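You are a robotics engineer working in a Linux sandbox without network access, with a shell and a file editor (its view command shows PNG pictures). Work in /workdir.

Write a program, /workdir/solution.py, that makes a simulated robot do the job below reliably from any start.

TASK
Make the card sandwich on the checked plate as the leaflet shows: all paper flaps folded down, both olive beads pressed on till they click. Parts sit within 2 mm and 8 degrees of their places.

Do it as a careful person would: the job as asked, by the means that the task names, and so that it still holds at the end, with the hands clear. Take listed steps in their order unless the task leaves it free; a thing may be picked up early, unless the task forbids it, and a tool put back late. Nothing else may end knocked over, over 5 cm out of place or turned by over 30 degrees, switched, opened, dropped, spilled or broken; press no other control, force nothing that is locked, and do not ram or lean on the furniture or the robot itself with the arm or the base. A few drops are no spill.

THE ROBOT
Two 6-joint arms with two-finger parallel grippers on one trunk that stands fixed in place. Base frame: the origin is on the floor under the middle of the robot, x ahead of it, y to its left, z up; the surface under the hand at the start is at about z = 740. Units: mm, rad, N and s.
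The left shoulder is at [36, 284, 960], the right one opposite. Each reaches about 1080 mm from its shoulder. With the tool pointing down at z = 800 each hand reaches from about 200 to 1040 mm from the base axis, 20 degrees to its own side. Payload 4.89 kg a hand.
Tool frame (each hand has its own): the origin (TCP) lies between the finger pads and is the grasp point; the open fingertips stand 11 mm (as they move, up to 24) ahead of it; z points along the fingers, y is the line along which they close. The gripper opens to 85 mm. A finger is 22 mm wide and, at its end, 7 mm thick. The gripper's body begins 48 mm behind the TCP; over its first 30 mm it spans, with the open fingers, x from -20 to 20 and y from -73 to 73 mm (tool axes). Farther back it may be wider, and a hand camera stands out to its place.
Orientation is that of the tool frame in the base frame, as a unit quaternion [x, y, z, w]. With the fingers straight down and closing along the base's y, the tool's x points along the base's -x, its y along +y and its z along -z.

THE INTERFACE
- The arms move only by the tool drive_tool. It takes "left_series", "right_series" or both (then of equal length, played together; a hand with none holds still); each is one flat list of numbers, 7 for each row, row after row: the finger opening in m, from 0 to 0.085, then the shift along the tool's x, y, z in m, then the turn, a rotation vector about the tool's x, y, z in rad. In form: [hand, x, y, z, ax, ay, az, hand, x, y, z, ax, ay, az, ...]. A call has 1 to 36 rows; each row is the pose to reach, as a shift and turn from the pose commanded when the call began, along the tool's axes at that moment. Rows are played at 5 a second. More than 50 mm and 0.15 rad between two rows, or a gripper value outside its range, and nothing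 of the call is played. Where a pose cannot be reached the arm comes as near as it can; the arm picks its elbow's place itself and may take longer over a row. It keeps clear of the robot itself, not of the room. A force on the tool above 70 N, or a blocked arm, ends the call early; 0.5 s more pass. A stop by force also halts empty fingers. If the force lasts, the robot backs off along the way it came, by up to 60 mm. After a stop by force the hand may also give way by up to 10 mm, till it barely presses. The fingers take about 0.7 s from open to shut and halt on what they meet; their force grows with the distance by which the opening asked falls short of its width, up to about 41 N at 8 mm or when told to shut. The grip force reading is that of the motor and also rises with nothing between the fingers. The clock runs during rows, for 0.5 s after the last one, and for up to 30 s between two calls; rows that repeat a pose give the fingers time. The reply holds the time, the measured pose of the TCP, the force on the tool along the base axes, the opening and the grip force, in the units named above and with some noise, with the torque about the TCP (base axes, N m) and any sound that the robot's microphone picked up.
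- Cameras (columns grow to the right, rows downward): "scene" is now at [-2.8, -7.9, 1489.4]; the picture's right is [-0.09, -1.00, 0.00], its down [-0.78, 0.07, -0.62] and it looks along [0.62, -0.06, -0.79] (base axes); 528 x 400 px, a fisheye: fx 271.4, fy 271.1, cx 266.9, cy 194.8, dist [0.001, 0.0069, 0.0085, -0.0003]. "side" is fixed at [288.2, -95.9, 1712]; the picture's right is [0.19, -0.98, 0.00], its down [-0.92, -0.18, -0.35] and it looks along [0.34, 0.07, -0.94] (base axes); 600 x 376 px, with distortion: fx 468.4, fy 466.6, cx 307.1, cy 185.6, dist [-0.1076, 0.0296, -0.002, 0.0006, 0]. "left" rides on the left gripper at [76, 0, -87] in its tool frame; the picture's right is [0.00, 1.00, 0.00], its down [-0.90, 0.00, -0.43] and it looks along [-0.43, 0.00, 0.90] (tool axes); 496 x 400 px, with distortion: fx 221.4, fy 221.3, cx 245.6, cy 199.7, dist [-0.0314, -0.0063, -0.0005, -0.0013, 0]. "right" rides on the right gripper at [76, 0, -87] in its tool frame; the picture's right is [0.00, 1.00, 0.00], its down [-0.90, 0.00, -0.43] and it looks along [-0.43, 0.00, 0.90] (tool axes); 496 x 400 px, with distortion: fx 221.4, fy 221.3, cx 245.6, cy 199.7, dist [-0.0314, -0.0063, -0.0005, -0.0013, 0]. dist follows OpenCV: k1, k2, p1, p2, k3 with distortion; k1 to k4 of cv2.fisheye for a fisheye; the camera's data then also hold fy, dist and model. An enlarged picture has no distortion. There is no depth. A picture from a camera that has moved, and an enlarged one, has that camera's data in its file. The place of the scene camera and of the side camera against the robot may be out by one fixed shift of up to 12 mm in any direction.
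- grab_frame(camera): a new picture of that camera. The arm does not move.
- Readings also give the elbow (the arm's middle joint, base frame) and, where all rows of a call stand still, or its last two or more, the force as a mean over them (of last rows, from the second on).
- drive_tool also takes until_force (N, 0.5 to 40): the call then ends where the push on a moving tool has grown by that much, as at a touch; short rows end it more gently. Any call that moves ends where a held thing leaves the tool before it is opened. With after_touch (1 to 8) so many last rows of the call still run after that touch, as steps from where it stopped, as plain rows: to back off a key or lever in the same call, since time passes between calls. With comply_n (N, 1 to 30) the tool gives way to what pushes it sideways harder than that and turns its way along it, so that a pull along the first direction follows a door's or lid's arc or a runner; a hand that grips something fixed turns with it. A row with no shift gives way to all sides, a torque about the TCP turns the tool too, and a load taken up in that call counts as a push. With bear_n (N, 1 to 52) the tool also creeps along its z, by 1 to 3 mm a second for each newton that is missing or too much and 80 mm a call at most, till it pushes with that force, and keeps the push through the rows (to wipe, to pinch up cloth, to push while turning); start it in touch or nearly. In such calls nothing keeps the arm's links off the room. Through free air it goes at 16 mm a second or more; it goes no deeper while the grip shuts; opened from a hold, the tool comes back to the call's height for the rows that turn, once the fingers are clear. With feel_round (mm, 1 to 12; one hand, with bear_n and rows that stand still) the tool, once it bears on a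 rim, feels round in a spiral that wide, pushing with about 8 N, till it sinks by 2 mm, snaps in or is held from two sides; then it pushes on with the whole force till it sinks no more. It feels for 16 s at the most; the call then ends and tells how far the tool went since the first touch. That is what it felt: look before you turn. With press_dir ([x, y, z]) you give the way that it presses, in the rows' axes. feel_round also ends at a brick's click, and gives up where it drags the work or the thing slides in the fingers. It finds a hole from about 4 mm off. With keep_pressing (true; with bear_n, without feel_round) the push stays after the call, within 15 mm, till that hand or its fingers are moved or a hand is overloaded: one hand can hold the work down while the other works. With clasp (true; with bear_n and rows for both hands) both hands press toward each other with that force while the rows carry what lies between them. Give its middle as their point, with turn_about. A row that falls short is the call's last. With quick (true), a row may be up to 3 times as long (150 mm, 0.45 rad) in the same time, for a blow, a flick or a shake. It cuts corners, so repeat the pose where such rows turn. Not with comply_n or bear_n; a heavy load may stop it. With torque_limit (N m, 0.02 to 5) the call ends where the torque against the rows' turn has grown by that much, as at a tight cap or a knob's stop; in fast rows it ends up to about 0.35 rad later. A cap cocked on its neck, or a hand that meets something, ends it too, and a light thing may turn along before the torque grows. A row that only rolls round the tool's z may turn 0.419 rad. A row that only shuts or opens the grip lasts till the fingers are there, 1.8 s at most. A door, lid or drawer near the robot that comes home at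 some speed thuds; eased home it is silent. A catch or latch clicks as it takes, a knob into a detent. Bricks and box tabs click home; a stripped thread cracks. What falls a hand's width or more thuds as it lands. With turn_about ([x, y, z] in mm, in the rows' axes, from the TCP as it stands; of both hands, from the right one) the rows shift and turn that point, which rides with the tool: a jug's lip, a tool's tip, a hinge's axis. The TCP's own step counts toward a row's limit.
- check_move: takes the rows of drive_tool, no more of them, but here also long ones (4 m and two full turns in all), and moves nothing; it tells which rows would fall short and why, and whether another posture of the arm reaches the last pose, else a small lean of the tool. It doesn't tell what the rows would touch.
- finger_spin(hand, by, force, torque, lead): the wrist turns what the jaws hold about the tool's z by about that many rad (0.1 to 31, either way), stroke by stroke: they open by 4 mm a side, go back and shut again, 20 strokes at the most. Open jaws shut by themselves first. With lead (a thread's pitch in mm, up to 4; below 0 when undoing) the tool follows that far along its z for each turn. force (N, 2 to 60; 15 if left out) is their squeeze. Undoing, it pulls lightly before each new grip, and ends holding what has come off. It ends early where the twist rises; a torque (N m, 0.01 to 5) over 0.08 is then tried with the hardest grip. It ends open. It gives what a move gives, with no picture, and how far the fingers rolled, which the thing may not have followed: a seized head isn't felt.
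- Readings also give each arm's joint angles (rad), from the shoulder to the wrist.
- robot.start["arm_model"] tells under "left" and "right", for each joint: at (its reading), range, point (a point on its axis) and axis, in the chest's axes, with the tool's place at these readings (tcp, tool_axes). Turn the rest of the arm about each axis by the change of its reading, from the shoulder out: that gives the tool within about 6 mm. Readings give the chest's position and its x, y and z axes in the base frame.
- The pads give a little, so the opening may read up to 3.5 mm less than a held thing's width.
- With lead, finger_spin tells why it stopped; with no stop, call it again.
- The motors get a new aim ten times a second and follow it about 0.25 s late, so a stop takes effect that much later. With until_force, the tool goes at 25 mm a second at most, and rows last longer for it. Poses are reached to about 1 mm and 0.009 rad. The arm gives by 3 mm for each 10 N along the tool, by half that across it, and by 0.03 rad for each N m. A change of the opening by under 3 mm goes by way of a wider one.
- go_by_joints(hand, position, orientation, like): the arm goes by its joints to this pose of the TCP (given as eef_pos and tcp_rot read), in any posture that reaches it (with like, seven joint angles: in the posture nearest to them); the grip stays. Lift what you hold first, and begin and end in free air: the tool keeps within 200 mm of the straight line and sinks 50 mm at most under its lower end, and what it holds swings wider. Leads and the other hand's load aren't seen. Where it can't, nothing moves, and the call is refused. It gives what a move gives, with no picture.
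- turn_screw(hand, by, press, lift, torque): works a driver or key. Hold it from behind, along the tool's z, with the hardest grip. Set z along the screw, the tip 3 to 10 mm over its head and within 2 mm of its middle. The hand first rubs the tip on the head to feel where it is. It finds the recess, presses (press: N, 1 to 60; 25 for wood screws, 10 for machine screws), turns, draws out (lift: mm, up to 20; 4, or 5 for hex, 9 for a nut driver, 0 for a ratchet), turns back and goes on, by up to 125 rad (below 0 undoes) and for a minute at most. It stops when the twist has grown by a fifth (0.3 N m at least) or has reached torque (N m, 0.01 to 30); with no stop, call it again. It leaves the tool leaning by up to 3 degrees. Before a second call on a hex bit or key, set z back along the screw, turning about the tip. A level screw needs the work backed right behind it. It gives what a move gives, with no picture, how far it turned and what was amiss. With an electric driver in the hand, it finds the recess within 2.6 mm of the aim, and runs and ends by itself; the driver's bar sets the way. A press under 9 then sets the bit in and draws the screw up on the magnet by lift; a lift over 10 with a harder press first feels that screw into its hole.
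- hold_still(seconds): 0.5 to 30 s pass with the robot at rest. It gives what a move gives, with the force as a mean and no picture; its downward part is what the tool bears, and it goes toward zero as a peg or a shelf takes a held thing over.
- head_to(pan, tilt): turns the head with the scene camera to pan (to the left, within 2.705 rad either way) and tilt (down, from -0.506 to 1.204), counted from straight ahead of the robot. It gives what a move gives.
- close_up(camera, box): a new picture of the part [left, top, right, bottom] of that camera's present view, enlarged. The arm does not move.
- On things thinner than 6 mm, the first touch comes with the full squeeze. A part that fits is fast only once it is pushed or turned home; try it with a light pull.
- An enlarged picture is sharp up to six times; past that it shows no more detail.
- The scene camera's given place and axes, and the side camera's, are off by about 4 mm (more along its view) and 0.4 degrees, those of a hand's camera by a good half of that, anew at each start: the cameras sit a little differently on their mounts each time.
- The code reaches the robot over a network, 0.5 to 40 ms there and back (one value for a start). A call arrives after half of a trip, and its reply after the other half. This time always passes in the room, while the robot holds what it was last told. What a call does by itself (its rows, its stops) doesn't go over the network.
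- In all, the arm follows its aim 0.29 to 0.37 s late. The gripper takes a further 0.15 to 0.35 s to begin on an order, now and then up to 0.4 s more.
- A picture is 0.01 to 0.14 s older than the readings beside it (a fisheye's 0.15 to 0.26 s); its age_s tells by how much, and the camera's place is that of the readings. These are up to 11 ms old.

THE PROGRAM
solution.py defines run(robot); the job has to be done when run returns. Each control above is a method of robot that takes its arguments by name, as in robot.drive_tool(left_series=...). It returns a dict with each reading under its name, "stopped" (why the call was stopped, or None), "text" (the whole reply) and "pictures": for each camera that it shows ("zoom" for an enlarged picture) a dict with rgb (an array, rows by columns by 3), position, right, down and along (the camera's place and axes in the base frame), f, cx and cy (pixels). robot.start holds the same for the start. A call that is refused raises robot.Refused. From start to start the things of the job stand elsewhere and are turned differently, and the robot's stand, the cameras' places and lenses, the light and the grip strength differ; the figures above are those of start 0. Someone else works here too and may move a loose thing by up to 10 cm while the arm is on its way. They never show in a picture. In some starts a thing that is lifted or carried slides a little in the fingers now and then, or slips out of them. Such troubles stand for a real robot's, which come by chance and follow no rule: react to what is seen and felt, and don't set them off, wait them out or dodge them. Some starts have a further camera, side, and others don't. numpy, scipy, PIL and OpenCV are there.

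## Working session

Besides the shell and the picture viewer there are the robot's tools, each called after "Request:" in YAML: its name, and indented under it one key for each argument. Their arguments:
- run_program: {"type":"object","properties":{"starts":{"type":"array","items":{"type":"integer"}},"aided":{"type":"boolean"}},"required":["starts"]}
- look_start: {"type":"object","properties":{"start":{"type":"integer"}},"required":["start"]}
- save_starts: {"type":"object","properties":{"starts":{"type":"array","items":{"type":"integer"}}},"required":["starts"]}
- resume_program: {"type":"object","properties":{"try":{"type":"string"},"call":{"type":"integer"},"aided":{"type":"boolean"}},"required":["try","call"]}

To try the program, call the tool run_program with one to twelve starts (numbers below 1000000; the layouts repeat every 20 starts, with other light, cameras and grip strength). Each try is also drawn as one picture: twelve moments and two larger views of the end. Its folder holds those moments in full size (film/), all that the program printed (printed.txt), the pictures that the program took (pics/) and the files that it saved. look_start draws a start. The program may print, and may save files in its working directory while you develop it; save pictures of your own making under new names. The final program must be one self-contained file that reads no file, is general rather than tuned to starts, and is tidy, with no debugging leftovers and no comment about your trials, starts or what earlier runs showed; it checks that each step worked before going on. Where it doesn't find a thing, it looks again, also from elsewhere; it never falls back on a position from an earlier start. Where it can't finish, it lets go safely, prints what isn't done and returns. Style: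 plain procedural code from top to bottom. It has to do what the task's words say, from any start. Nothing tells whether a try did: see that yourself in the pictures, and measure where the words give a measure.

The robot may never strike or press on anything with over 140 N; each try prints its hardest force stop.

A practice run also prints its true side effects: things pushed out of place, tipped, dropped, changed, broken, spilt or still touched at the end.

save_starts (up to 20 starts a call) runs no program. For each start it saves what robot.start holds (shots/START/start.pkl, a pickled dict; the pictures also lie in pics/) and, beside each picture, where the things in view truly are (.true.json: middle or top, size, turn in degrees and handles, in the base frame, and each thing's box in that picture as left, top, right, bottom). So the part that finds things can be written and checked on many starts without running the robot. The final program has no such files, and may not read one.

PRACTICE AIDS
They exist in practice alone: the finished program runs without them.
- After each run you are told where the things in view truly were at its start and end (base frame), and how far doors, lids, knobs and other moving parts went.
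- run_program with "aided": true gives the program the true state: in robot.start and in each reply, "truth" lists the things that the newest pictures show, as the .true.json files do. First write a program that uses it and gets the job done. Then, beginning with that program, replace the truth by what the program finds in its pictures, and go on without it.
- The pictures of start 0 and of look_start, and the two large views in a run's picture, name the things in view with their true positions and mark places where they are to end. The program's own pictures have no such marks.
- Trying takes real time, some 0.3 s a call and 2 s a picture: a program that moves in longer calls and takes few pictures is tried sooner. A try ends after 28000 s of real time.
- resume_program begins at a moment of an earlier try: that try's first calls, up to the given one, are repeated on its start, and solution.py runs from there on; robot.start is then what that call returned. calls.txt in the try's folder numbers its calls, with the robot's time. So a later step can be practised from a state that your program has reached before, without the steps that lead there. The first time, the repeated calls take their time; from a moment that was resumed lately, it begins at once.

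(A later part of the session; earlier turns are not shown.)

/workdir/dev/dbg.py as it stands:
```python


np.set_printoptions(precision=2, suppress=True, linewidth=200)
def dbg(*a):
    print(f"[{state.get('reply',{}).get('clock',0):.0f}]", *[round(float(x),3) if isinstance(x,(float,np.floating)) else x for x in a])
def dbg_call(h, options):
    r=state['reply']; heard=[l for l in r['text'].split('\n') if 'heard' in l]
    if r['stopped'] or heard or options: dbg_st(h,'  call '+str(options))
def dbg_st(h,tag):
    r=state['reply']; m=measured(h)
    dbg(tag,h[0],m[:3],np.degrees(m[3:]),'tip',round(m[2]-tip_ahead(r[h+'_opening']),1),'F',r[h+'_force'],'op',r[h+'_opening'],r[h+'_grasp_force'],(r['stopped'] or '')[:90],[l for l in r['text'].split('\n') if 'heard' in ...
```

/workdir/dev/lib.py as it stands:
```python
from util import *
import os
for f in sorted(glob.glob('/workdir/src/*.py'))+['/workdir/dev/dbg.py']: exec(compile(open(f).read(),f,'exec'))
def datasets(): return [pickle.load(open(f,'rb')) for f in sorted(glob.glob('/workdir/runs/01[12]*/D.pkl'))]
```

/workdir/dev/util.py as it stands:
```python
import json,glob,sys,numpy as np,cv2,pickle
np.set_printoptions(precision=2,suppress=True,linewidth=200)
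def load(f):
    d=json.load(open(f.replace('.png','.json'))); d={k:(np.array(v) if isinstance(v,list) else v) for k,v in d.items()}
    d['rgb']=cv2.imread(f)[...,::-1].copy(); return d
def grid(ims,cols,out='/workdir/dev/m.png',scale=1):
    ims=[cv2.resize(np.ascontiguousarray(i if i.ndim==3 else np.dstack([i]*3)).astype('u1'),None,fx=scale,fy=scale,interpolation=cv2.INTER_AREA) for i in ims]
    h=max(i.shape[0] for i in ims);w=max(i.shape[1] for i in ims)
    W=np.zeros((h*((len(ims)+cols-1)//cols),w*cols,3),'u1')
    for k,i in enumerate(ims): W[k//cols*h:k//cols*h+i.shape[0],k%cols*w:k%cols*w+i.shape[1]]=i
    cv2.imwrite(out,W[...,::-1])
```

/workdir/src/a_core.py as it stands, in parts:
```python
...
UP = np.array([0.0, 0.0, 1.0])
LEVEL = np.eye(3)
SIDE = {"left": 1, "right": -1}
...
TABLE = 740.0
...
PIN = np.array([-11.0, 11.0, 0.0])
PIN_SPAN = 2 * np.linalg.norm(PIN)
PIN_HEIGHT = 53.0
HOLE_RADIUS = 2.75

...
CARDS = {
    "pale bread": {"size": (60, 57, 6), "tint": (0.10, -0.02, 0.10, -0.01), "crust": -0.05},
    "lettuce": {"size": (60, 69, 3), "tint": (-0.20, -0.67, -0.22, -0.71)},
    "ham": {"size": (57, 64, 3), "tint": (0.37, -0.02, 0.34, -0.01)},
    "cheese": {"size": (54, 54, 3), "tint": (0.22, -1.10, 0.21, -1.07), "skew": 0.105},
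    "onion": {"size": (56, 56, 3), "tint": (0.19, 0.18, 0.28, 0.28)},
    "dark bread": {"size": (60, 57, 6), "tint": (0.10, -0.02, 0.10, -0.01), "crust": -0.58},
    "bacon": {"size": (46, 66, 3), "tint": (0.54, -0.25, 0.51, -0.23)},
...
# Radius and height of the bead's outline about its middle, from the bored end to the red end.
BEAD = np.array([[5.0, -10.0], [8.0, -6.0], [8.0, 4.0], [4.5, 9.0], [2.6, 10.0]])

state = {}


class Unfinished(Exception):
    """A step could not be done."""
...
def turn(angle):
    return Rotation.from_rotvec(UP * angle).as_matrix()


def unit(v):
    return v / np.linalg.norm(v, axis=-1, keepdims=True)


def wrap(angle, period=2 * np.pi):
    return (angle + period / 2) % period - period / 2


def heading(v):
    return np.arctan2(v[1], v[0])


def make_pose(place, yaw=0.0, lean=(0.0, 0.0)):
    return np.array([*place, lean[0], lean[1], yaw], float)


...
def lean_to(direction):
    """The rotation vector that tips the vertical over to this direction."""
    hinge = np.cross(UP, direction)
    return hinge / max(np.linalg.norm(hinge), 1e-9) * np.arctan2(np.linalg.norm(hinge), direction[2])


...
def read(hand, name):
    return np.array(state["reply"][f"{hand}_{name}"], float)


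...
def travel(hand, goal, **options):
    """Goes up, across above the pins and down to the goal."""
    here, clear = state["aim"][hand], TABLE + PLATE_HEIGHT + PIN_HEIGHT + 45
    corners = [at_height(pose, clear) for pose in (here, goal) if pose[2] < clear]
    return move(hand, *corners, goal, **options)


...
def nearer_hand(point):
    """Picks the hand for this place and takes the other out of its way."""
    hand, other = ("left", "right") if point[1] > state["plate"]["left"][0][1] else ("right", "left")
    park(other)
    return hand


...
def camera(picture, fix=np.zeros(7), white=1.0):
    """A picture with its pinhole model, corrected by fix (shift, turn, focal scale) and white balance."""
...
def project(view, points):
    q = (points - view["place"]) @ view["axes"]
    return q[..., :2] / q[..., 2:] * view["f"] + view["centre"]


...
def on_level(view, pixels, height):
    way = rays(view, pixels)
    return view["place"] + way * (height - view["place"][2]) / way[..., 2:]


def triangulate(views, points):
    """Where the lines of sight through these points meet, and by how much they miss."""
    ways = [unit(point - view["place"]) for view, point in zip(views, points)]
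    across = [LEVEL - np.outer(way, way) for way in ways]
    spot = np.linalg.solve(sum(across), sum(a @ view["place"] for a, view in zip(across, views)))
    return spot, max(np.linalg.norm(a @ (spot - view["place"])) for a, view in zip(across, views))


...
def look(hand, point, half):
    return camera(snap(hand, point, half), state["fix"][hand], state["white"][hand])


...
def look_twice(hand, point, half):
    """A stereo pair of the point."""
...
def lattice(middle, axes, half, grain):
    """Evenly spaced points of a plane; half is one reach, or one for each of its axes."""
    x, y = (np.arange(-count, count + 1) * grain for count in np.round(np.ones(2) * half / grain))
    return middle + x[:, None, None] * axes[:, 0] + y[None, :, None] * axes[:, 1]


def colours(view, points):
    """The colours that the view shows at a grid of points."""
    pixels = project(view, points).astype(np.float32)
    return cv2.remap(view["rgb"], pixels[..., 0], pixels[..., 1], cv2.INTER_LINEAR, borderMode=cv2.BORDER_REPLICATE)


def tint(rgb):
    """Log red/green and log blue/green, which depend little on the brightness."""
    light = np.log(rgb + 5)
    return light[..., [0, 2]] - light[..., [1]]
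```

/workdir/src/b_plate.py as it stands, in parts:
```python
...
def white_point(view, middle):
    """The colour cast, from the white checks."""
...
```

```bash
cd /workdir && cat > src/c_see.py <<'E'
# ---------------------------------------------------------------- searching the table

def stitch(views, middle, half, grain):
    """Blends views into one that seems taken from far above."""
    points = lattice(middle, LEVEL, half, grain)
    total, weights = 0.0, 1e-6
    for view in views:
        pixels = project(view, points)
        weight = np.clip(np.minimum(pixels, view["rgb"].shape[1::-1] - pixels).min(2, keepdims=True), 0, 40)
        total, weights = total + colours(view, points) * weight, weights + weight
    return {"rgb": (total / weights).astype(np.float32), "place": middle + UP * 1e5,
            "axes": np.array([[0.0, 1, 0], [1, 0, 0], [0, 0, -1]]), "f": 1e5 / grain,
            "centre": (np.array(points.shape[1::-1]) - 1) / 2}


def survey(standpoint):
    """Maps the table round the plate, each hand taking its own side."""
    views = []
    for hand, side in SIDE.items():
        plate = state["plate"][hand][0]
        place = plate + np.multiply(standpoint, [1, side, 1])
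        travel(nearer_hand(place), make_pose(place), opening=85, settle=2)
        views += [look(hand, plate + [x, y * side, 0], 95) for x in (-170, -10, 150) for y in (60, 260, 440)]
    state["map"] = stitch(views, plate, MAP_HALF, 0.5)
    dbg_save("map", state["map"])


def search(spot, measure, name):
    """Looks closely at each likely place on the map, and maps the table anew until the thing is found."""
    for standpoint in [(-30, 190, 350), (-10, 130, 330), (-90, 270, 330)]:
        for fresh in ([False, True] if state["map"] else [True]):
            if fresh:
                survey(standpoint)
            for point in spot(name)[:5]:
                hand = nearer_hand(point)
                found = measure(hand, point, name)
                if found:
                    return hand, *found
        state["map"] = None
    raise Unfinished(f"the {name} was not found")


def clutter(view, points):
    """How much the view's colours change across a grid of points."""
    light = np.log(cv2.GaussianBlur(colours(view, points), (0, 0), 1.0) + 25)
    return np.linalg.norm(np.concatenate(np.gradient(light, axis=(0, 1)), 2), axis=2)


def clear_yaws(view, foot, opening, yaws):
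    """The yaws, sorted by how plain the ground under the open fingers looks."""
    def cost(yaw):
        fingers = [lattice(foot + turn(yaw)[:, 1] * side * (opening / 2 + 5), turn(yaw), (14, 8), 0.5) for side in (-1, 1)]
        return sum(np.clip(clutter(view, points) - 0.02, 0, 0.1).mean() for points in fingers) + 0.003 * abs(yaw)
    return sorted(yaws, key=cost)


# ---------------------------------------------------------------- seeing cards

def ring_scores(flat, grain):
    """How well the edges round each point of a flattened picture form a punched hole, up to 1."""
    light = np.log(cv2.GaussianBlur(flat, (0, 0), 1.0) + 25)
    gx, gy = np.gradient(light, grain, axis=(0, 1))
    xx, yy, xy = (gx * gx).sum(2), (gy * gy).sum(2), (gx * gy).sum(2)
    total = xx + yy + 0.002 / grain ** 2
    offsets = lattice(0, LEVEL, HOLE_RADIUS + 4 * grain, grain)
    ring = np.exp(-0.5 * ((np.linalg.norm(offsets, axis=2) - HOLE_RADIUS) / grain) ** 2)
    ring, angle = ring / ring.sum(), 2 * np.arctan2(offsets[..., 1], offsets[..., 0])
    return (cv2.filter2D((xx - yy) / total, -1, ring * np.cos(angle))
            + cv2.filter2D(2 * xy / total, -1, ring * np.sin(angle)))


def find_holes(view, middle, axes, half, grain=0.2):
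    """Pairs of holes a pin span apart in the given plane, as (score, two points), best first."""
    points = lattice(middle, axes, half, grain)
    score = ring_scores(colours(view, points), grain)
    peaks = (score == ndimage.maximum_filter(score, int(4 / grain))) & (score > 0.3)
    holes, score = points[peaks], score[peaks]
    misfit = abs(np.linalg.norm(holes[:, None] - holes, axis=2) - PIN_SPAN)
    pairs = [(score[i] + score[j] - 0.05 * misfit[i, j], holes[[i, j]]) for i, j in np.argwhere(np.triu(misfit < 4))]
    return sorted(pairs, key=lambda pair: -pair[0])


def card_yaw(holes):
    plate_yaw = state["plate"]["left"][1]
    return plate_yaw + wrap(heading(holes[0] - holes[1]) - heading(PIN) - plate_yaw, np.pi)


def identify(view, middle, axes):
    """The name of the card that the view shows at this pose, or None."""
    local = lattice(0, LEVEL, 36, 0.5)
    rgb = colours(view, middle + local @ axes.T)
    radius = np.linalg.norm(local, axis=2)
    face = (abs(radius - 20.5) < 1.5) | (abs(radius - 11.25) < 0.75)
    beyond = (abs(local[..., :2]) - [30, 28.5]).max(2)
    rim = (abs(beyond - 2.5) < 1.5) & (abs(local[..., :2]).min(2) < 16)
    seen = np.r_[tint(rgb[radius < 8]).mean(0), tint(rgb[face]).mean(0)]
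    crust = np.log((np.median(rgb[rim, 0]) + 5) / (np.median(rgb[face, 0]) + 5))
    misfit, _, name = min((np.linalg.norm(seen - card["tint"]) / (0.5 + np.linalg.norm(card["tint"])),
                           abs(crust - card.get("crust", crust)), name) for name, card in CARDS.items())
    state["dbg"] = (seen, crust, misfit, name)
    return name if misfit < 0.3 else None


def spot_card(name):
    """Places on the map, off the pins, that look like this card."""
    plate, taken, places = state["plate"]["left"][0], [], []
    for _, holes in find_holes(state["map"], plate, LEVEL, MAP_HALF, 0.5)[:150]:
        middle = holes.mean(0)
        if all(np.linalg.norm(middle - other) > 20 for other in taken):
            taken.append(middle)
            if identify(state["map"], middle, turn(card_yaw(holes))) == name:
                places.append(middle)
    return places


def fit_card(views, point):
    """The two holes of the card near the point, in space, or None."""
    fits = []
    first, second = (find_holes(view, point, LEVEL, 40)[:4] for view in views)
    for (score, holes), (other_score, others) in ((a, b) for a in first for b in second):
        if (holes[0] - holes[1]) @ (others[0] - others[1]) < 0:
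            others = others[::-1]
        spots, misses = zip(*(triangulate(views, pair) for pair in zip(holes, others)))
        misfit = sum(misses) + abs(np.linalg.norm(spots[0] - spots[1]) - PIN_SPAN)
        if misfit < 1.5 and TABLE - 5 < spots[0][2] < TABLE + 100:
            fits.append((score + other_score - misfit, np.array(spots)))
    return max(fits, key=lambda fit: fit[0])[1] if fits else None


def measure_card(hand, point, name):
    """The holes of the named card and a view of it, if it lies near the point."""
    views = look_twice(hand, point, 50)
    holes = fit_card(views, point)
    dbg("card", name, point, None if holes is None else (holes.ravel(), identify(views[1], holes.mean(0), turn(card_yaw(holes))), state["dbg"]))
    if holes is not None and any(identify(view, holes.mean(0), turn(card_yaw(holes))) == name for view in views):
        return holes, views[1]
    return None


# ---------------------------------------------------------------- seeing beads

def olive_blobs(view, height):
    """Outline pixels and mean red pixel (or None) of each olive blob that is about as large as a bead."""
    red, blue = np.moveaxis(tint(cv2.GaussianBlur(view["rgb"], (0, 0), 1.2)), 2, 0)
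    olive = (0.8 * red + 0.2 * blue < -0.12) & (blue < -0.3)
    labels, _ = ndimage.label(ndimage.binary_opening(ndimage.binary_fill_holes(olive), iterations=2))
    reds, blobs = np.argwhere((red > 0.45) & (blue > -0.45))[:, ::-1], []
    for label, box in enumerate(ndimage.find_objects(labels), 1):
        pixels = np.argwhere(labels[box] == label)[:, ::-1] + [box[1].start, box[0].start]
        scale = view["f"] / np.linalg.norm(on_level(view, pixels.mean(0), height) - view["place"])
        if 90 < len(pixels) / scale ** 2 < 600:
            cap = reds[np.linalg.norm(reds - pixels.mean(0), axis=1) < 12 * scale]
            outline = cv2.convexHull(np.r_[pixels, cap].astype(np.float32))[:, 0]
            blobs.append({"middle": pixels.mean(0), "outline": outline, "scale": scale,
                          "cap": cap.mean(0) if len(cap) > scale ** 2 else None})
    return blobs


def blob_at(view, point):
    blobs = olive_blobs(view, point[2])
    return min(blobs, key=lambda blob: np.linalg.norm(blob["middle"] - project(view, point)), default=None)


def bead_misfit(view, blob, middle, axis):
    """By how many mm a bead at this pose differs from the blob, in outline and in its red end."""
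    angles = np.linspace(0, 2 * np.pi, 24, endpoint=False)
    circle = np.stack([np.cos(angles), np.sin(angles)], 1)
    across = circle @ Rotation.from_rotvec(lean_to(axis)).as_matrix()[:, :2].T
    surface = middle + BEAD[:, :1, None] * across + BEAD[:, 1:, None] * axis
    outline = (project(view, surface) @ circle.T).max((0, 1)) - (blob["outline"] @ circle.T).max(0)
    if blob["cap"] is None:
        cap = np.full(2, 10 * blob["scale"] * max(0.0, axis @ unit(view["place"] - middle) - 0.15))
    else:
        cap = project(view, middle + 9.7 * axis) - blob["cap"]
    return np.r_[outline, cap * np.clip(2 * axis @ unit(view["place"] - middle) + 0.5, 0.2, 2)] / blob["scale"]


def fit_bead(views, point):
    """Middle and axis (toward the red end) of the bead near the point, or None."""
    blobs = [blob_at(view, point) for view in views]
    if None in blobs:
        return None
    middle, _ = triangulate(views, [on_level(view, blob["middle"], point[2]) for view, blob in zip(views, blobs)])

    def misfit(x):
        return np.concatenate([bead_misfit(view, blob, x[:3], unit(x[3:])) for view, blob in zip(views, blobs)]
                              + [[x[3:] @ x[3:] - 1]])

    fit = min((least_squares(misfit, np.r_[middle, axis], loss="soft_l1", f_scale=0.5, max_nfev=30)
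               for axis in (*LEVEL, *-LEVEL)), key=lambda result: result.cost)
    dbg("bead", point, fit.x, abs(fit.fun).mean(), np.median(fit.fun))
    if abs(fit.fun).mean() > 0.5 or not TABLE < fit.x[2] < TABLE + 105:
        return None
    return fit.x[:3], unit(fit.x[3:])


def spot_beads(_):
    """Places on the map, off the pins, that look like a bead; those nearest the robot come first."""
    plate, yaw = state["plate"]["left"]
    places = [on_level(state["map"], blob["middle"], plate[2]) for blob in olive_blobs(state["map"], plate[2])]
    return sorted((place for place in places if np.linalg.norm(place - plate) > 30), key=lambda place: place[0])


def measure_bead(hand, point, _):
    """Middle and axis of a loose bead near the point and a view of it, or None."""
    views = look_twice(hand, point, 40)
    bead = fit_bead(views, point)
    if bead and np.linalg.norm((bead[0] - state["plate"][hand][0])[:2]) > 20:
        return *bead, views[1]
    return None


E
sed -i 's/^HOLE_RADIUS = 2.75/HOLE_RADIUS = 2.75\nMAP_HALF = (260, 530)/' src/a_core.py
cd dev && cat > p2.py <<'E'
from lib import *
import time
DS=datasets(); maps=[]
_d=dbg
for D in DS:
    state['plate']={h:(D['PL'],0.) for h in SIDE}
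    W={h:white_point(camera(D['plate'][h]),D['PL']) for h in SIDE}
    bal=lambda v,h: dict(v,rgb=(v['rgb']/W[h]).astype('f4'))
    t=time.time(); state['map']=stitch([bal(v,h) for h in SIDE for v in D['survey'][h]],D['PL'],MAP_HALF,.5); maps.append(state['map']['rgb'][::-1,::-1].clip(0,255))
    print('==',round(time.time()-t,1)); out=[]
    for name in CARDS:
        h,tr,vs=[c for c in D['cards'] if name in c[1]['name']][0]; c=np.array([*tr['centre'][:2],tr['foot_top_z'][1]])
        pl=spot_card(name); ho=fit_card([bal(v,h) for v in vs],pl[0])
        out.append(f"{[round(np.linalg.norm((p-c)[:2])) for p in pl]}{(ho.mean(0)-c).round(1)}")
    print(*out)
    print([(p-D['PL'])[:2].round() for p in spot_beads(0)])
    for h,tr,vs in D['beads']:
        r=fit_bead([bal(v,h) for v in vs[1:3]],np.array(tr['centre'])); 
        if r: print('    ',r[0]-tr['centre'],np.degrees([np.arccos(r[1][2]),heading(r[1])]),tr['tilt'],np.degrees(clear_yaws(bal(vs[0],h),r[0]-UP*10,30,np.radians(np.arange(-90,90,15))))[:4])
grid(maps,2,scale=.35)
E
python p2.py
```

```text
== 4.0Traceback (most recent call last):
  File "/workdir/dev/p2.py", line 13, in <module>
    pl=spot_card(name); ho=fit_card([bal(v,h) for v in vs],pl[0])
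                                                           ~~^^^
IndexError: list index out of range
```

View /workdir/dev/m.png

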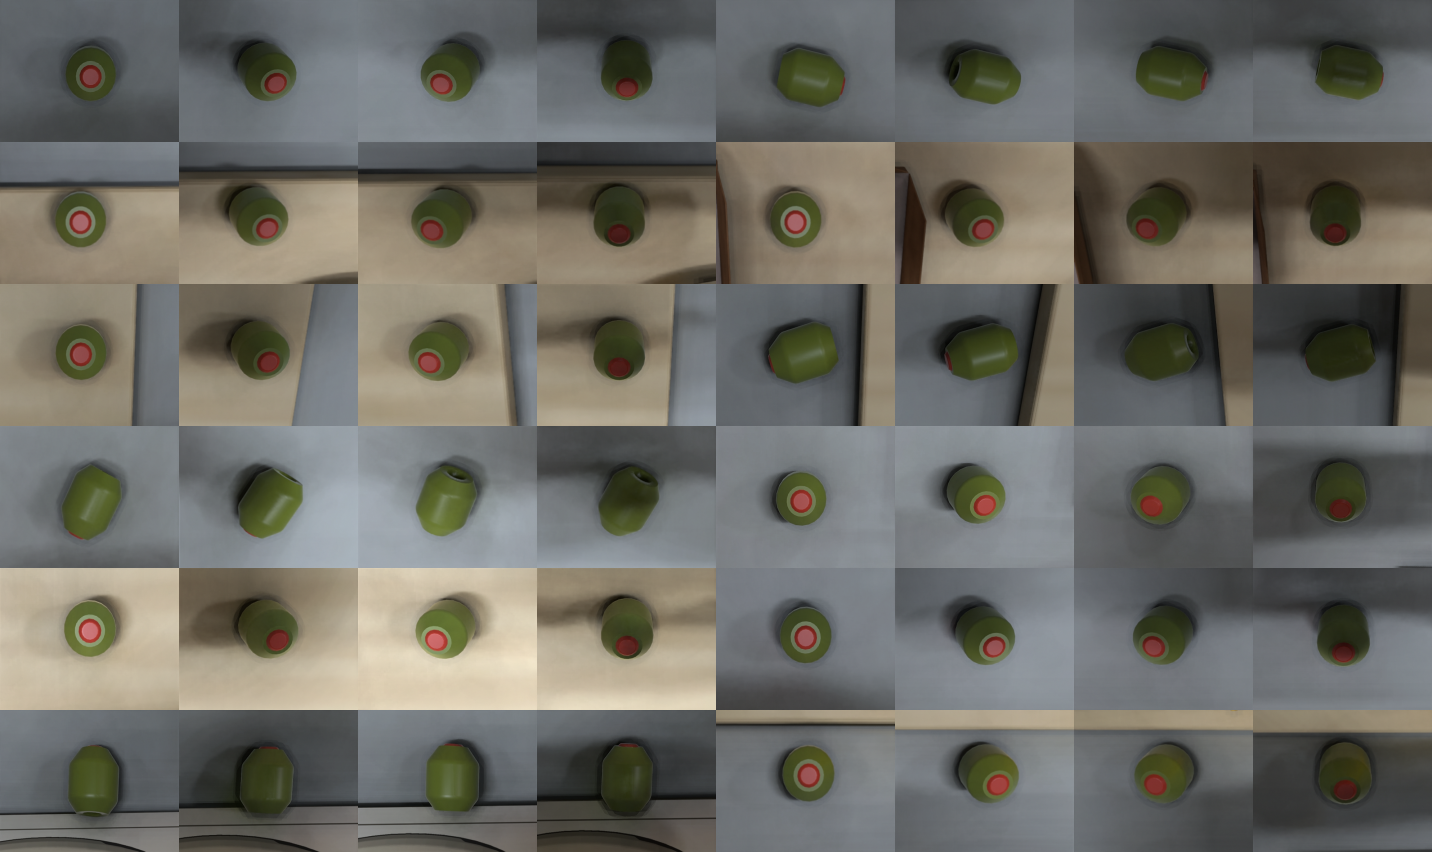

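```bash
cd /workdir/dev && cat > p3.py <<'E'
from lib import *
DS=datasets(); F={}
for D in DS:
    state['plate']={h:(D['PL'],0.) for h in SIDE}
    W={h:white_point(camera(D['plate'][h]),D['PL']) for h in SIDE}
    bal=lambda v,h: dict(v,rgb=(v['rgb']/W[h]).astype('f4'))
    state['map']=M=stitch([bal(v,h) for h in SIDE for v in D['survey'][h]],D['PL'],MAP_HALF,.5)
    prs=find_holes(M,D['PL'],LEVEL,MAP_HALF,.5)
    for name in CARDS:
        h,tr,vs=[c for c in D['cards'] if name in c[1]['name']][0]; c=np.array([*tr['centre'][:2],tr['foot_top_z'][1]])
        k,(s,ho)=[(k,p) for k,p in enumerate(prs) if np.linalg.norm(p[1].mean(0)-c)<20][0]
        n=identify(M,ho.mean(0),turn(card_yaw(ho))); d=state['dbg']
        F.setdefault(name,[]).append(f"{k},{np.linalg.norm((ho.mean(0)-c)[:2]):.0f},{d[2]:.2f}"+(f",{d[1]:.2f}" if 'crust' in CARDS[name] else '')+('' if n==name else f' !{n} {d[0]}'))
for k,v in F.items(): print(k,' | '.join(v))
E
python p3.py
```

```text
pale bread 1,1,0.06,-0.17 | 5,2,0.08,-0.26 | 2,2,0.06,-0.21 | 1,1,0.07,-0.18 | 0,0,0.10,-0.22 | 4,0,0.09,-0.20
lettuce 6,1,0.05 | 6,1,0.07 | 6,1,0.03 | 6,1,0.03 | 6,1,0.06 | 6,1,0.06
ham 4,1,0.07 | 4,2,0.08 | 1,2,0.07 | 2,1,0.17 !pale bread [0.18 0.01 0.16 0.01] | 5,0,0.09 !pale bread [0.14 0.01 0.11 0.01] | 5,1,0.13
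cheese 3,2,0.04 | 3,1,0.07 | 3,1,0.04 | 3,1,0.10 | 3,1,0.16 | 3,1,0.08
onion 29,1,0.10 | 57,0,0.17 | 35,1,0.06 | 29,0,0.07 | 13,0,0.11 | 44,1,0.18
dark bread 2,2,0.03,-0.69 | 2,1,0.04,-0.72 | 4,1,0.03,-0.70 | 5,1,0.02,-0.69 | 4,1,0.04,-0.70 | 2,1,0.04,-0.72
bacon 274,1,0.05 | 272,1,0.07 | 518,2,0.07 | 410,5,0.09 | 459,0,0.11 | 294,0,0.07
tomato 16,1,0.06 | 28,1,0.08 | 23,2,0.07 | 41,1,0.11 | 9,0,0.16 | 27,0,0.08
egg 0,1,0.07 | 0,1,0.13 | 0,2,0.06 | 0,1,0.40 !None [ 0.06 -0.65 -0.13  0.06] | 1,0,0.28 | 0,0,0.20
seeded bread 5,2,0.06 | 1,1,0.07 | 5,1,0.05 | 4,2,0.07 | 2,2,0.07 | 1,2,0.08
```

```bash
cd /workdir/dev && cat >> p3.py <<'E'
ms=[]
for D in DS[3:5]:
    ms.append(stitch([v for h in SIDE for v in D['survey'][h]],D['PL'],MAP_HALF,.5)['rgb'][::-1,::-1])
grid(ms,1,scale=.45)
E
python p3.py >/dev/null
```

```text
(no output)
```

View /workdir/dev/m.png

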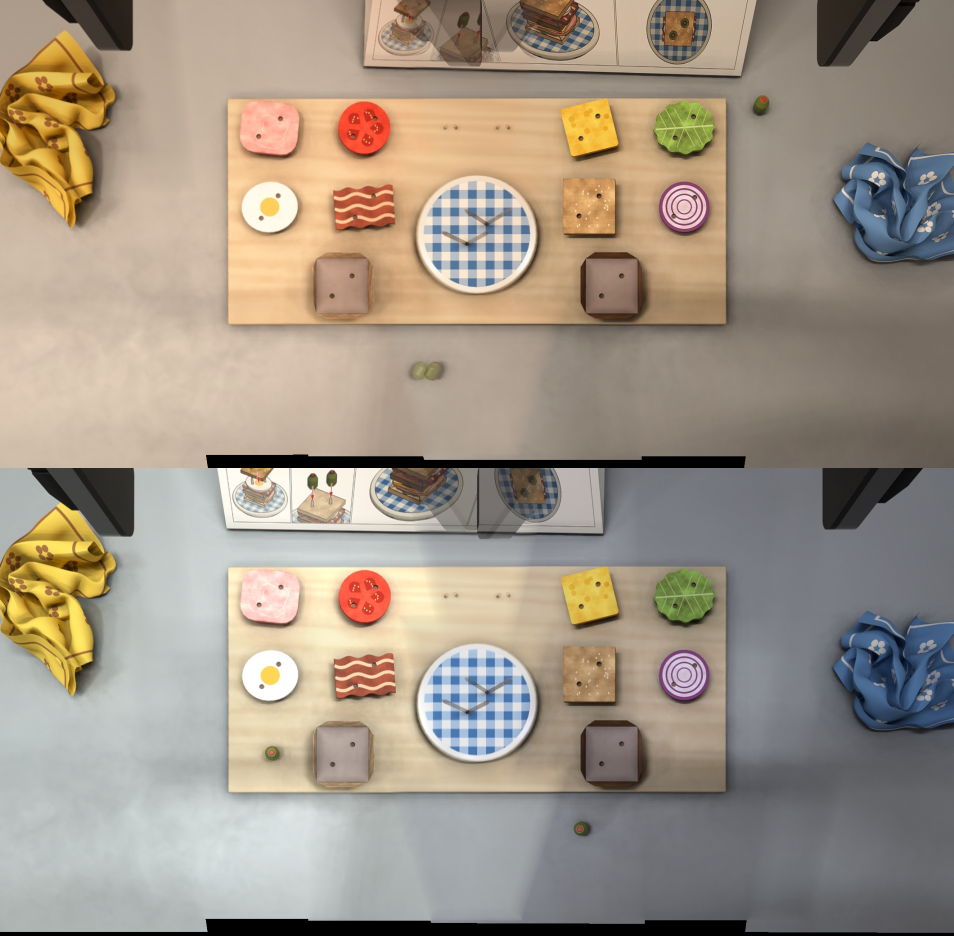

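```bash
cd /workdir && python - <<'E'
import re
s=open('src/c_see.py').read()
def sub(name,new):
    global s
    m=re.search(r'^def '+name+r'\(.*?(?=^def |^# ----|\Z)',s,re.S|re.M); s=s[:m.start()]+new.strip('\n')+'\n\n\n'+s[m.end():]
sub('stitch','''
def stitch(views, middle, half, grain):
    """Blends views, favouring the darker exposures, into one that seems taken from far above."""
    points = lattice(middle, LEVEL, half, grain)
    total, weights = 0.0, 1e-9
    for view in views:
        pixels, rgb = project(view, points), colours(view, points)
        inside = np.clip(np.minimum(pixels, view["rgb"].shape[1::-1] - pixels).min(2, keepdims=True), 0, 40)
        weight = inside * (300 / (rgb.sum(2, keepdims=True) + 30)) ** 6
        total, weights = total + rgb * weight, weights + weight
    return {"rgb": (total / weights).astype(np.float32), "middle": middle, "place": middle + UP * 1e5,
            "axes": np.array([[0.0, 1, 0], [1, 0, 0], [0, 0, -1]]), "f": 1e5 / grain,
            "centre": (np.array(points.shape[1::-1]) - 1) / 2}
''')
sub('survey','''
def survey(standpoint):
    """Maps the table round the plate, each hand taking its own side."""
    for hand, side in SIDE.items():
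        plate = state["plate"][hand][0]
        place = plate + np.multiply(standpoint, [1, side, 1])
        travel(nearer_hand(place), make_pose(place), opening=85, settle=2)
        views = [look(hand, plate + [x, y * side, 0], 100) for x in (-170, -10, 150) for y in (40, 220, 420)]
        state["maps"][hand] = stitch(views, plate + [0, 240 * side, 0], MAP_HALF, 0.5)
        dbg_save("map", state["maps"][hand])
''')
sub('search','''
def search(spot, measure, name):
    """Looks closely at the likeliest places on the maps, and maps the table anew until the thing is found."""
    for standpoint in [None, (-30, 190, 350), (-10, 130, 330), (-90, 270, 330)]:
        if standpoint:
            survey(standpoint)
        places = best_apart([place for view in state["maps"].values() for place in spot(view, name)])
        for _, point in places[:4 if standpoint else 2]:
            hand = nearer_hand(point)
            found = measure(hand, point, name)
            if found:
                return hand, *found
    raise Unfinished(f"the {name} was not found")


def best_apart(places):
    """Sorts (cost, point, ...) entries by cost and drops those close to a better one."""
    kept = []
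    for place in sorted(places, key=lambda entry: entry[0]):
        if all(np.linalg.norm(place[1] - other[1]) > 20 for other in kept):
            kept.append(place)
    return kept
''')
sub('identify','''
def unlikeness(view, middle, axes):
    """For each card's name, how little the colours at this pose look like that card."""
    local = lattice(0, LEVEL, 36, 0.5)
    rgb = colours(view, middle + local @ axes.T)
    radius = np.linalg.norm(local, axis=2)
    face = (abs(radius - 20.5) < 1.5) | (abs(radius - 11.25) < 0.75)
    beyond = (abs(local[..., :2]) - [30, 28.5]).max(2)
    rim = (abs(beyond - 2.5) < 1.5) & (abs(local[..., :2]).min(2) < 16)
    seen = np.r_[tint(rgb[radius < 8]).mean(0), tint(rgb[face]).mean(0)]
    crust = np.log((np.median(rgb[rim, 0]) + 5) / (np.median(rgb[face, 0]) + 5))
    state["dbg"] = (seen, round(crust, 2))
    return {name: np.linalg.norm(seen - card["tint"]) / (0.5 + np.linalg.norm(card["tint"]))
            + 0.2 * abs(crust - card.get("crust", crust)) for name, card in CARDS.items()}


def shows_card(view, middle, axes, name):
    costs = unlikeness(view, middle, axes)
    dbg("   shows", name, state["dbg"], [(n, round(float(costs[n]), 2)) for n in sorted(costs, key=costs.get)[:2]])
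    return min(costs, key=costs.get) == name and costs[name] < 0.4
''')
sub('spot_card','''
def spot_card(view, name):
    """Places on a map that may hold this card, as (cost, point)."""
    pairs = find_holes(view, view["middle"], LEVEL, MAP_HALF, 0.5)
    return [(unlikeness(view, middle, turn(card_yaw(holes)))[name] + 0.2 * cost, middle)
            for cost, middle, holes in best_apart([(-score, holes.mean(0), holes) for score, holes in pairs])]
''')
sub('measure_card','''
def measure_card(hand, point, name):
    """The holes of the named card and a view of it, if it lies near the point."""
    views = look_twice(hand, point, 50)
    holes = fit_card(views, point)
    dbg("card", name, point, None if holes is None else holes.ravel())
    if holes is not None and any(shows_card(view, holes.mean(0), turn(card_yaw(holes)), name) for view in views):
        return holes, views[1]
    return None
''')
sub('spot_beads','''
def spot_beads(view, _):
    """Places on a map, off the stack, that may hold a bead; the olives printed on the leaflet lie farthest."""
    plate = state["plate"]["left"][0]
    places = [on_level(view, blob["middle"], plate[2]) for blob in olive_blobs(view, plate[2])]
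    return [(place[0], place) for place in places if np.linalg.norm(place - plate) > 35]
''')
open('src/c_see.py','w').write(s)
E
cat > dev/ed.py <<'E'
import re,glob
def sub(name,new):
    for f in glob.glob('/workdir/src/*.py'):
        s=open(f).read(); m=re.search(r'^def '+name+r'\(.*?(?=^def |^# ----|\Z)',s,re.S|re.M)
        if m: open(f,'w').write(s[:m.start()]+(new.strip('\n')+'\n\n\n' if new else '')+s[m.end():]); return
    raise SystemExit('no '+name)
def rep(a,b):
    hits=[f for f in glob.glob('/workdir/src/*.py') for _ in range(open(f).read().count(a))]
    assert len(hits)==1,(a,hits); s=open(hits[0]).read(); open(hits[0],'w').write(s.replace(a,b))
E
sed -i 's/^MAP_HALF = .*/MAP_HALF = (260, 290)/' src/a_core.py
cd dev && cat > p2.py <<'E'
from lib import *
import time
DS=datasets(); maps=[]
for D in DS:
    state['plate']={h:(D['PL'],0.) for h in SIDE}
    W={h:white_point(camera(D['plate'][h]),D['PL']) for h in SIDE}
    bal=lambda v,h: dict(v,rgb=(v['rgb']/W[h]).astype('f4'))
    M=[stitch([bal(v,h) for v in D['survey'][h]],D['PL']+[0,240*s,0],MAP_HALF,.5) for h,s in SIDE.items()]
    out=[]; t=time.time()
    for name in CARDS:
        h,tr,vs=[c for c in D['cards'] if name in c[1]['name']][0]; c=np.array([*tr['centre'][:2],tr['foot_top_z'][1]])
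        pl=best_apart([p for m in M for p in spot_card(m,name)]); ho=fit_card([bal(v,h) for v in vs],pl[0][1])
        out.append(f"{round(np.linalg.norm((pl[0][1]-c)[:2]))}/{pl[1][0]-pl[0][0]:.2f}/{None if ho is None else (ho.mean(0)-c).round(1)[2]}")
    print('==',round(time.time()-t,1),*out)
    print(*[(p-D['PL'])[:2].round() for _,p in best_apart([p for m in M for p in spot_beads(m,0)])])
    for h,tr,vs in D['beads']:
        r=fit_bead([bal(v,h) for v in vs[1:3]],np.array(tr['centre'])); 
        if r: print('    ',np.degrees([np.arccos(r[1][2]),heading(r[1])]),tr['tilt'],np.degrees(clear_yaws(bal(vs[0],h),r[0]-UP*10,30,np.radians(np.arange(-90,90,15))))[:4])
E
python p2.py
```

```text
== 7.2 1/0.08/-1.1 1/0.23/-0.1 1/0.29/-0.0 2/0.13/0.3 1/0.15/-0.3 2/0.08/-0.5 1/0.09/-1.1 1/0.45/-0.7 1/0.50/-0.9 2/0.24/-0.6
[-145.   80.] [-137. -105.] [156. 464.]
[0] bead [568.  -9. 750.] [568.41  -8.38 749.41  -0.05  -0.01   1.  ] 0.458 0.266
     [   2.91 -162.88] 0 [  0. -15.  15. -30.]
[0] bead [ 575. -186.  748.] [ 575.41 -185.91  747.7     0.22    0.97    0.05] 0.262 0.0
     [86.97 77.2 ] 90 [ 45.  30.  60. -75.]
== 7.7 2/0.05/-0.5 1/0.22/0.4 2/0.27/-0.5 1/0.12/0.1 0/0.08/-0.3 1/0.08/-0.8 1/0.09/-0.5 1/0.43/0.2 1/0.45/-0.3 1/0.21/-0.8
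[-91. -39.] [156. 465.]
[0] bead [524. -77. 762.] [524.8  -77.45 758.93   0.2    0.07  -0.98] 0.686 0.345
[0] bead [ 544. -133.  762.] [ 544.84 -132.66  761.25    0.69    0.65   -2.19] 1.188 0.938
== 7.6 2/0.07/-0.8 1/0.25/-1.1 2/0.31/-1.5 1/0.11/-0.3 1/0.18/-0.9 1/0.08/-1.3 2/0.05/-1.3 2/0.42/-0.9 2/0.51/-0.3 1/0.23/-1.5
[-71. 261.] [ -68. -294.] [157. 465.]
[0] bead [643. 227. 762.] [643.78 226.59 759.18   0.28  -0.1   -1.24] 0.655 0.382
[0] bead [ 649. -334.  748.] [ 649.57 -333.75  747.48    0.27   -0.96    0.03] 0.247 0.053
     [ 88.48 -74.16] 90 [-90. -75.  75. -60.]
== 7.6 1/0.07/-0.7 1/0.26/0.4 1/0.12/-1.1 1/0.02/-0.5 0/0.18/0.1 1/0.09/1.1 5/0.08/0.1 1/0.42/-1.1 1/0.15/-0.3 2/0.24/0.3
[-152.   64.] [ 142. -314.] [156. 466.]
[0] bead [461.  73. 748.] [461.2   73.7  747.72   0.88  -0.47   0.09] 0.308 0.125
     [ 84.89 -27.92] 90 [  0. -15. -30.  15.]
[0] bead [ 768. -305.  750.] [ 768.87 -303.45  749.22    0.25    0.27   -0.96] 0.684 0.322
== 8.0 193/0.02/None 1/0.23/-1.1 0/0.04/-1.1 1/0.06/0.1 0/0.16/-1.3 1/0.09/-1.2 0/0.06/-0.3 0/0.38/-1.3 0/0.26/-0.7 2/0.23/-1.7
[-141. -115.] [-57. 228.] [155. 465.]
[0] bead [659. 193. 762.] [660.03 192.28 759.23   0.28  -0.14  -0.95] 0.865 0.467
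[0] bead [ 573. -148.  750.] [ 572.88 -147.57  749.53   -0.05   -0.01    1.  ] 0.474 0.328
     [   2.7  -171.49] 0 [  0. -15.  15.  30.]
== 7.7 0/0.04/-1.5 1/0.23/-0.7 1/0.23/-0.5 1/0.10/-0.3 1/0.06/-1.1 1/0.11/-0.7 0/0.10/-0.7 0/0.46/-0.3 0/0.37/-0.5 2/0.19/-1.2
[155. 466.] [ 164. -170.] [180.  26.]
[0] bead [810. -50. 749.] [809.66 -50.14 748.84  -0.88   0.01  -0.48] 0.243 0.032
     [118.9  179.24] 112 [ 15. -15.   0. -30.]
[0] bead [ 789. -254.  750.] [ 790.28 -253.82  750.62    0.4     0.21   -1.13] 1.268 1.209
```

```bash
cd /workdir/dev && cat > p4.py <<'E'
from lib import *
DS=datasets(); ims=[]
for D in DS:
    W={h:white_point(camera(D['plate'][h]),D['PL']) for h in SIDE}
    bal=lambda v,h: dict(v,rgb=(v['rgb']/W[h]).astype('f4'))
    for h,tr,vs in D['beads']:
        v=bal(vs[1],h); c=np.array(tr['centre']); b=blob_at(v,c); im=np.ascontiguousarray((v['rgb']*1.3).clip(0,255).astype('u1'))
        cv2.polylines(im,[b['outline'].astype('i4')],True,(255,0,255),1)
        if b['cap'] is not None: cv2.circle(im,tuple(map(int,b['cap'])),3,(0,0,255),-1)
        if tr['tilt']==0:
            a=np.linspace(0,6.283,40)
            for r,z in BEAD: cv2.polylines(im,[project(v,c+np.stack([r*np.cos(a),r*np.sin(a),z+0*a],1)).astype('i4')],True,(0,255,255),1)
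        u,w=project(v,c).astype(int); ims.append(im[w-125:w+125,u-125:u+125])
grid(ims,6)
E
python p4.py
```

```text
(no output)
```

View /workdir/dev/m.png

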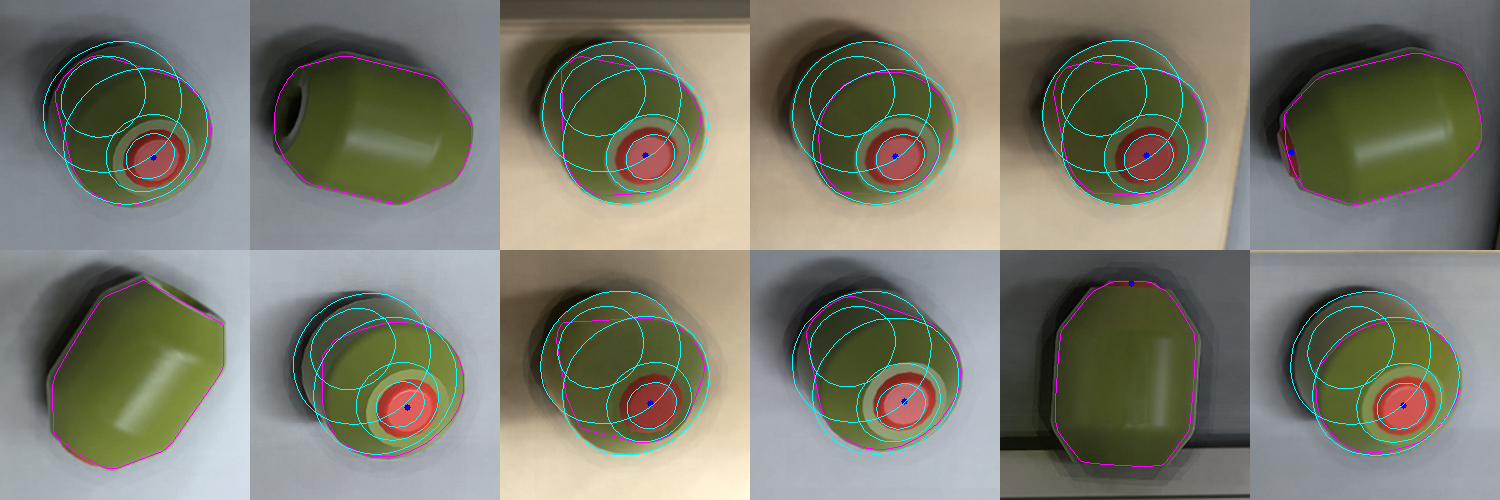

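```bash
cd /workdir/dev && python - <<'E'
from ed import *
rep('"crust": -0.05','"crust": -0.15'); rep('"crust": -0.58','"crust": -0.65')
sub('search','''
def search(spot, measure, name):
    """Looks closely at the likeliest places on the maps, and maps the table anew until the thing is found."""
    for standpoint in [None, (-30, 190, 350), (-10, 130, 330), (-90, 270, 330)]:
        if standpoint:
            survey(standpoint)
            state["visited"] = []
        for _, point in best_apart([place for view in state["maps"].values() for place in spot(view, name)])[:4]:
            if any(name == sought and np.linalg.norm(point - place) < 20 for sought, place in state["visited"]):
                continue
            state["visited"].append((name, point))
            hand = nearer_hand(point)
            found = measure(hand, point, name)
            if found:
                return hand, *found
            if not standpoint:
                break
    raise Unfinished(f"the {name} was not found")
''')
sub('olive_blobs','''
def olive_blobs(view, height):
    """The olive blobs about as large as a bead, each with its pixels per mm and the pixels of its red end."""
    red, blue = np.moveaxis(tint(cv2.GaussianBlur(view["rgb"], (0, 0), 1.2)), 2, 0)
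    olive = (0.85 * red + 0.15 * blue < -0.11) & (blue < -0.3) & (red < -0.03)
    labels, _ = ndimage.label(ndimage.binary_opening(ndimage.binary_fill_holes(olive), iterations=2))
    reds, blobs = np.argwhere((red > 0.45) & (blue > -0.5))[:, ::-1], []
    for label, box in enumerate(ndimage.find_objects(labels), 1):
        pixels = np.argwhere(labels[box] == label)[:, ::-1] + [box[1].start, box[0].start]
        middle = pixels.mean(0)
        scale = view["f"] / np.linalg.norm(on_level(view, middle, height) - view["place"])
        if 80 < len(pixels) / scale ** 2 < 700:
            cap = reds[np.linalg.norm(reds - middle, axis=1) < 12 * scale]
            outline = cv2.convexHull(np.r_[pixels, cap].astype(np.float32))[:, 0]
            blobs.append({"middle": middle, "outline": outline, "scale": scale, "cap": cap})
    return blobs
''')
sub('bead_misfit','''
def bead_misfit(view, blob, middle, axis):
    """By how many mm a bead at this pose differs from the blob, in outline and in its red end."""
    angles = np.linspace(0, 2 * np.pi, 24, endpoint=False)
    circle = np.stack([np.cos(angles), np.sin(angles)], 1)
    across = circle @ Rotation.from_rotvec(lean_to(axis)).as_matrix()[:, :2].T
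    surface = middle + BEAD[:, :1, None] * across + BEAD[:, 1:, None] * axis
    outline = (project(view, surface) @ circle.T).max((0, 1)) - (blob["outline"] @ circle.T).max(0)
    if len(blob["cap"]) > 0.5 * blob["scale"] ** 2:
        cap = 0.3 * np.linalg.norm(project(view, middle + CAP_HEIGHT * axis) - blob["cap"].mean(0)) / blob["scale"]
    else:
        cap = 10 * max(0.0, axis @ unit(view["place"] - middle) - 0.1)
    return np.r_[outline / blob["scale"], cap]
''')
sub('fit_bead','''
def fit_bead(views, point):
    """Middle and axis (toward the red end) of the bead near the point, or None."""
    blobs = [blob_at(view, point) for view in views]
    if None in blobs:
        return None
    sights = list(zip(views, blobs))
    middle, miss = triangulate(views, [on_level(view, blob["middle"], point[2]) for view, blob in sights])
    dbg("blob", point, middle, miss, [round(len(b["cap"]) / b["scale"] ** 2) for b in blobs])
    if miss > 2 or not TABLE < middle[2] < TABLE + 105:
        return None
    if all(len(blob["cap"]) > 15 * blob["scale"] ** 2 for blob in blobs):
        cap, miss = triangulate(views, [on_level(view, blob["cap"].mean(0), point[2]) for view, blob in sights])
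        dbg("cap", cap - CAP_HEIGHT * UP, cap - middle, miss)
        if miss < 1 and cap[2] > middle[2] + 3 and unit(cap - middle)[2] > 0.8:
            return cap - CAP_HEIGHT * UP, UP

    def misfit(x):
        return np.concatenate([bead_misfit(view, blob, x[:3], unit(x[3:])) for view, blob in sights] + [[x[3:] @ x[3:] - 1]])

    fit = min((least_squares(misfit, np.r_[middle, axis], loss="soft_l1", f_scale=0.5, max_nfev=30)
               for axis in (*LEVEL[:2], *-LEVEL[:2])), key=lambda result: result.cost)
    dbg("bead", fit.x, abs(fit.fun).mean(), np.median(fit.fun))
    return (fit.x[:3], unit(fit.x[3:])) if abs(fit.fun).mean() < 0.6 else None
''')
rep('state = {}\n','CAP_HEIGHT = 9.5\n\nstate = {}\n'); rep('[2.6, 10.0]])\n\n','[2.6, 10.0]])\n')
E
sed -i 's/for name in CARDS:/for name in []:/' p2.py; python p2.py
```

```text
== 0.0
[-145.   80.] [-137. -105.]
[0] blob [568.  -9. 750.] [568.16  -8.36 750.07] 0.367 [39, 39]
[0] cap [568.09  -8.46 749.95] [-0.06 -0.1   9.39] 0.255
     [0. 0.] 0 [  0. -15.  15. -30.]
[0] blob [ 575. -186.  748.] [ 574.86 -186.51  748.95] 0.343 [0, 5]
[0] bead [ 575.43 -185.93  747.69    0.23    0.97    0.08] 0.269 0.0
     [85.5  76.72] 90 [ 45.  30.  60. -75.]
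== 0.0
[-92. -45.]
[0] blob [524. -77. 762.] [523.65 -77.17 764.01] 0.147 [38, 39]
[0] cap [523.94 -77.53 762.51] [ 0.29 -0.35  8.  ] 0.146
     [0. 0.] 0 [-90.  75. -75.  60.]
[0] blob [ 544. -133.  762.] [ 543.39 -133.15  766.2 ] 0.146 [38, 39]
[0] cap [ 543.94 -133.54  762.51] [ 0.55 -0.39  5.82] 0.051
     [0. 0.] 0 [-75. -90.  75. -60.]
== 0.0
[-71. 262.] [ -68. -294.]
[0] blob [643. 227. 762.] [641.87 227.93 766.  ] 0.044 [39, 40]
[0] cap [642.87 226.82 762.13] [ 1.   -1.11  5.63] 0.017
     [0. 0.] 0 [-90. -75.  75. -60.]
[0] blob [ 649. -334.  748.] [ 649.1  -333.    748.08] 0.179 [4, 0]
[0] bead [ 649.57 -333.75  747.43    0.27   -0.97    0.04] 0.257 0.052
     [ 87.81 -74.65] 90 [-90. -75.  75. -60.]
== 0.0
[-152.   64.] [ 142. -314.]
[0] blob [461.  73. 748.] [460.53  73.99 748.13] 0.48 [0, 0]
[0] bead [461.2   73.7  747.72   0.88  -0.47   0.09] 0.323 0.148
     [ 84.91 -27.91] 90 [  0. -15. -30.  15.]
[0] blob [ 768. -305.  750.] [ 767.98 -303.94  752.5 ] 0.567 [40, 40]
[0] cap [ 768.05 -304.39  751.09] [ 0.07 -0.45  8.09] 0.12
     [0. 0.] 0 [  0. -15. -30. -45.]
== 0.0
[-141. -115.] [-57. 228.] [249. 161.]
[0] blob [659. 193. 762.] [657.48 193.69 767.79] 0.164 [40, 39]
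[0] cap [658.65 192.74 762.65] [ 1.17 -0.95  4.37] 0.013
     [0. 0.] 0 [  0. -15. -30. -45.]
[0] blob [ 573. -148.  750.] [ 572.53 -147.51  750.43] 0.16 [39, 39]
[0] cap [ 572.5  -147.63  750.07] [-0.03 -0.12  9.14] 0.043
     [0. 0.] 0 [  0. -15.  15. -30.]
== 0.0
[ 165. -170.] [180.  26.]
[0] blob [810. -50. 749.] [810.3  -50.19 749.79] 0.33 [1, 3]
[0] bead [809.75 -50.15 748.79  -0.95   0.04  -0.31] 0.281 0.194
     [107.9 177.5] 112 [ 15. -15.   0. -30.]
[0] blob [ 789. -254.  750.] [ 788.97 -253.99  754.31] 0.13 [40, 40]
[0] cap [ 788.92 -253.83  750.56] [-0.05  0.16  5.75] 0.048
     [0. 0.] 0 [ 15. -15.   0. -30.]
```

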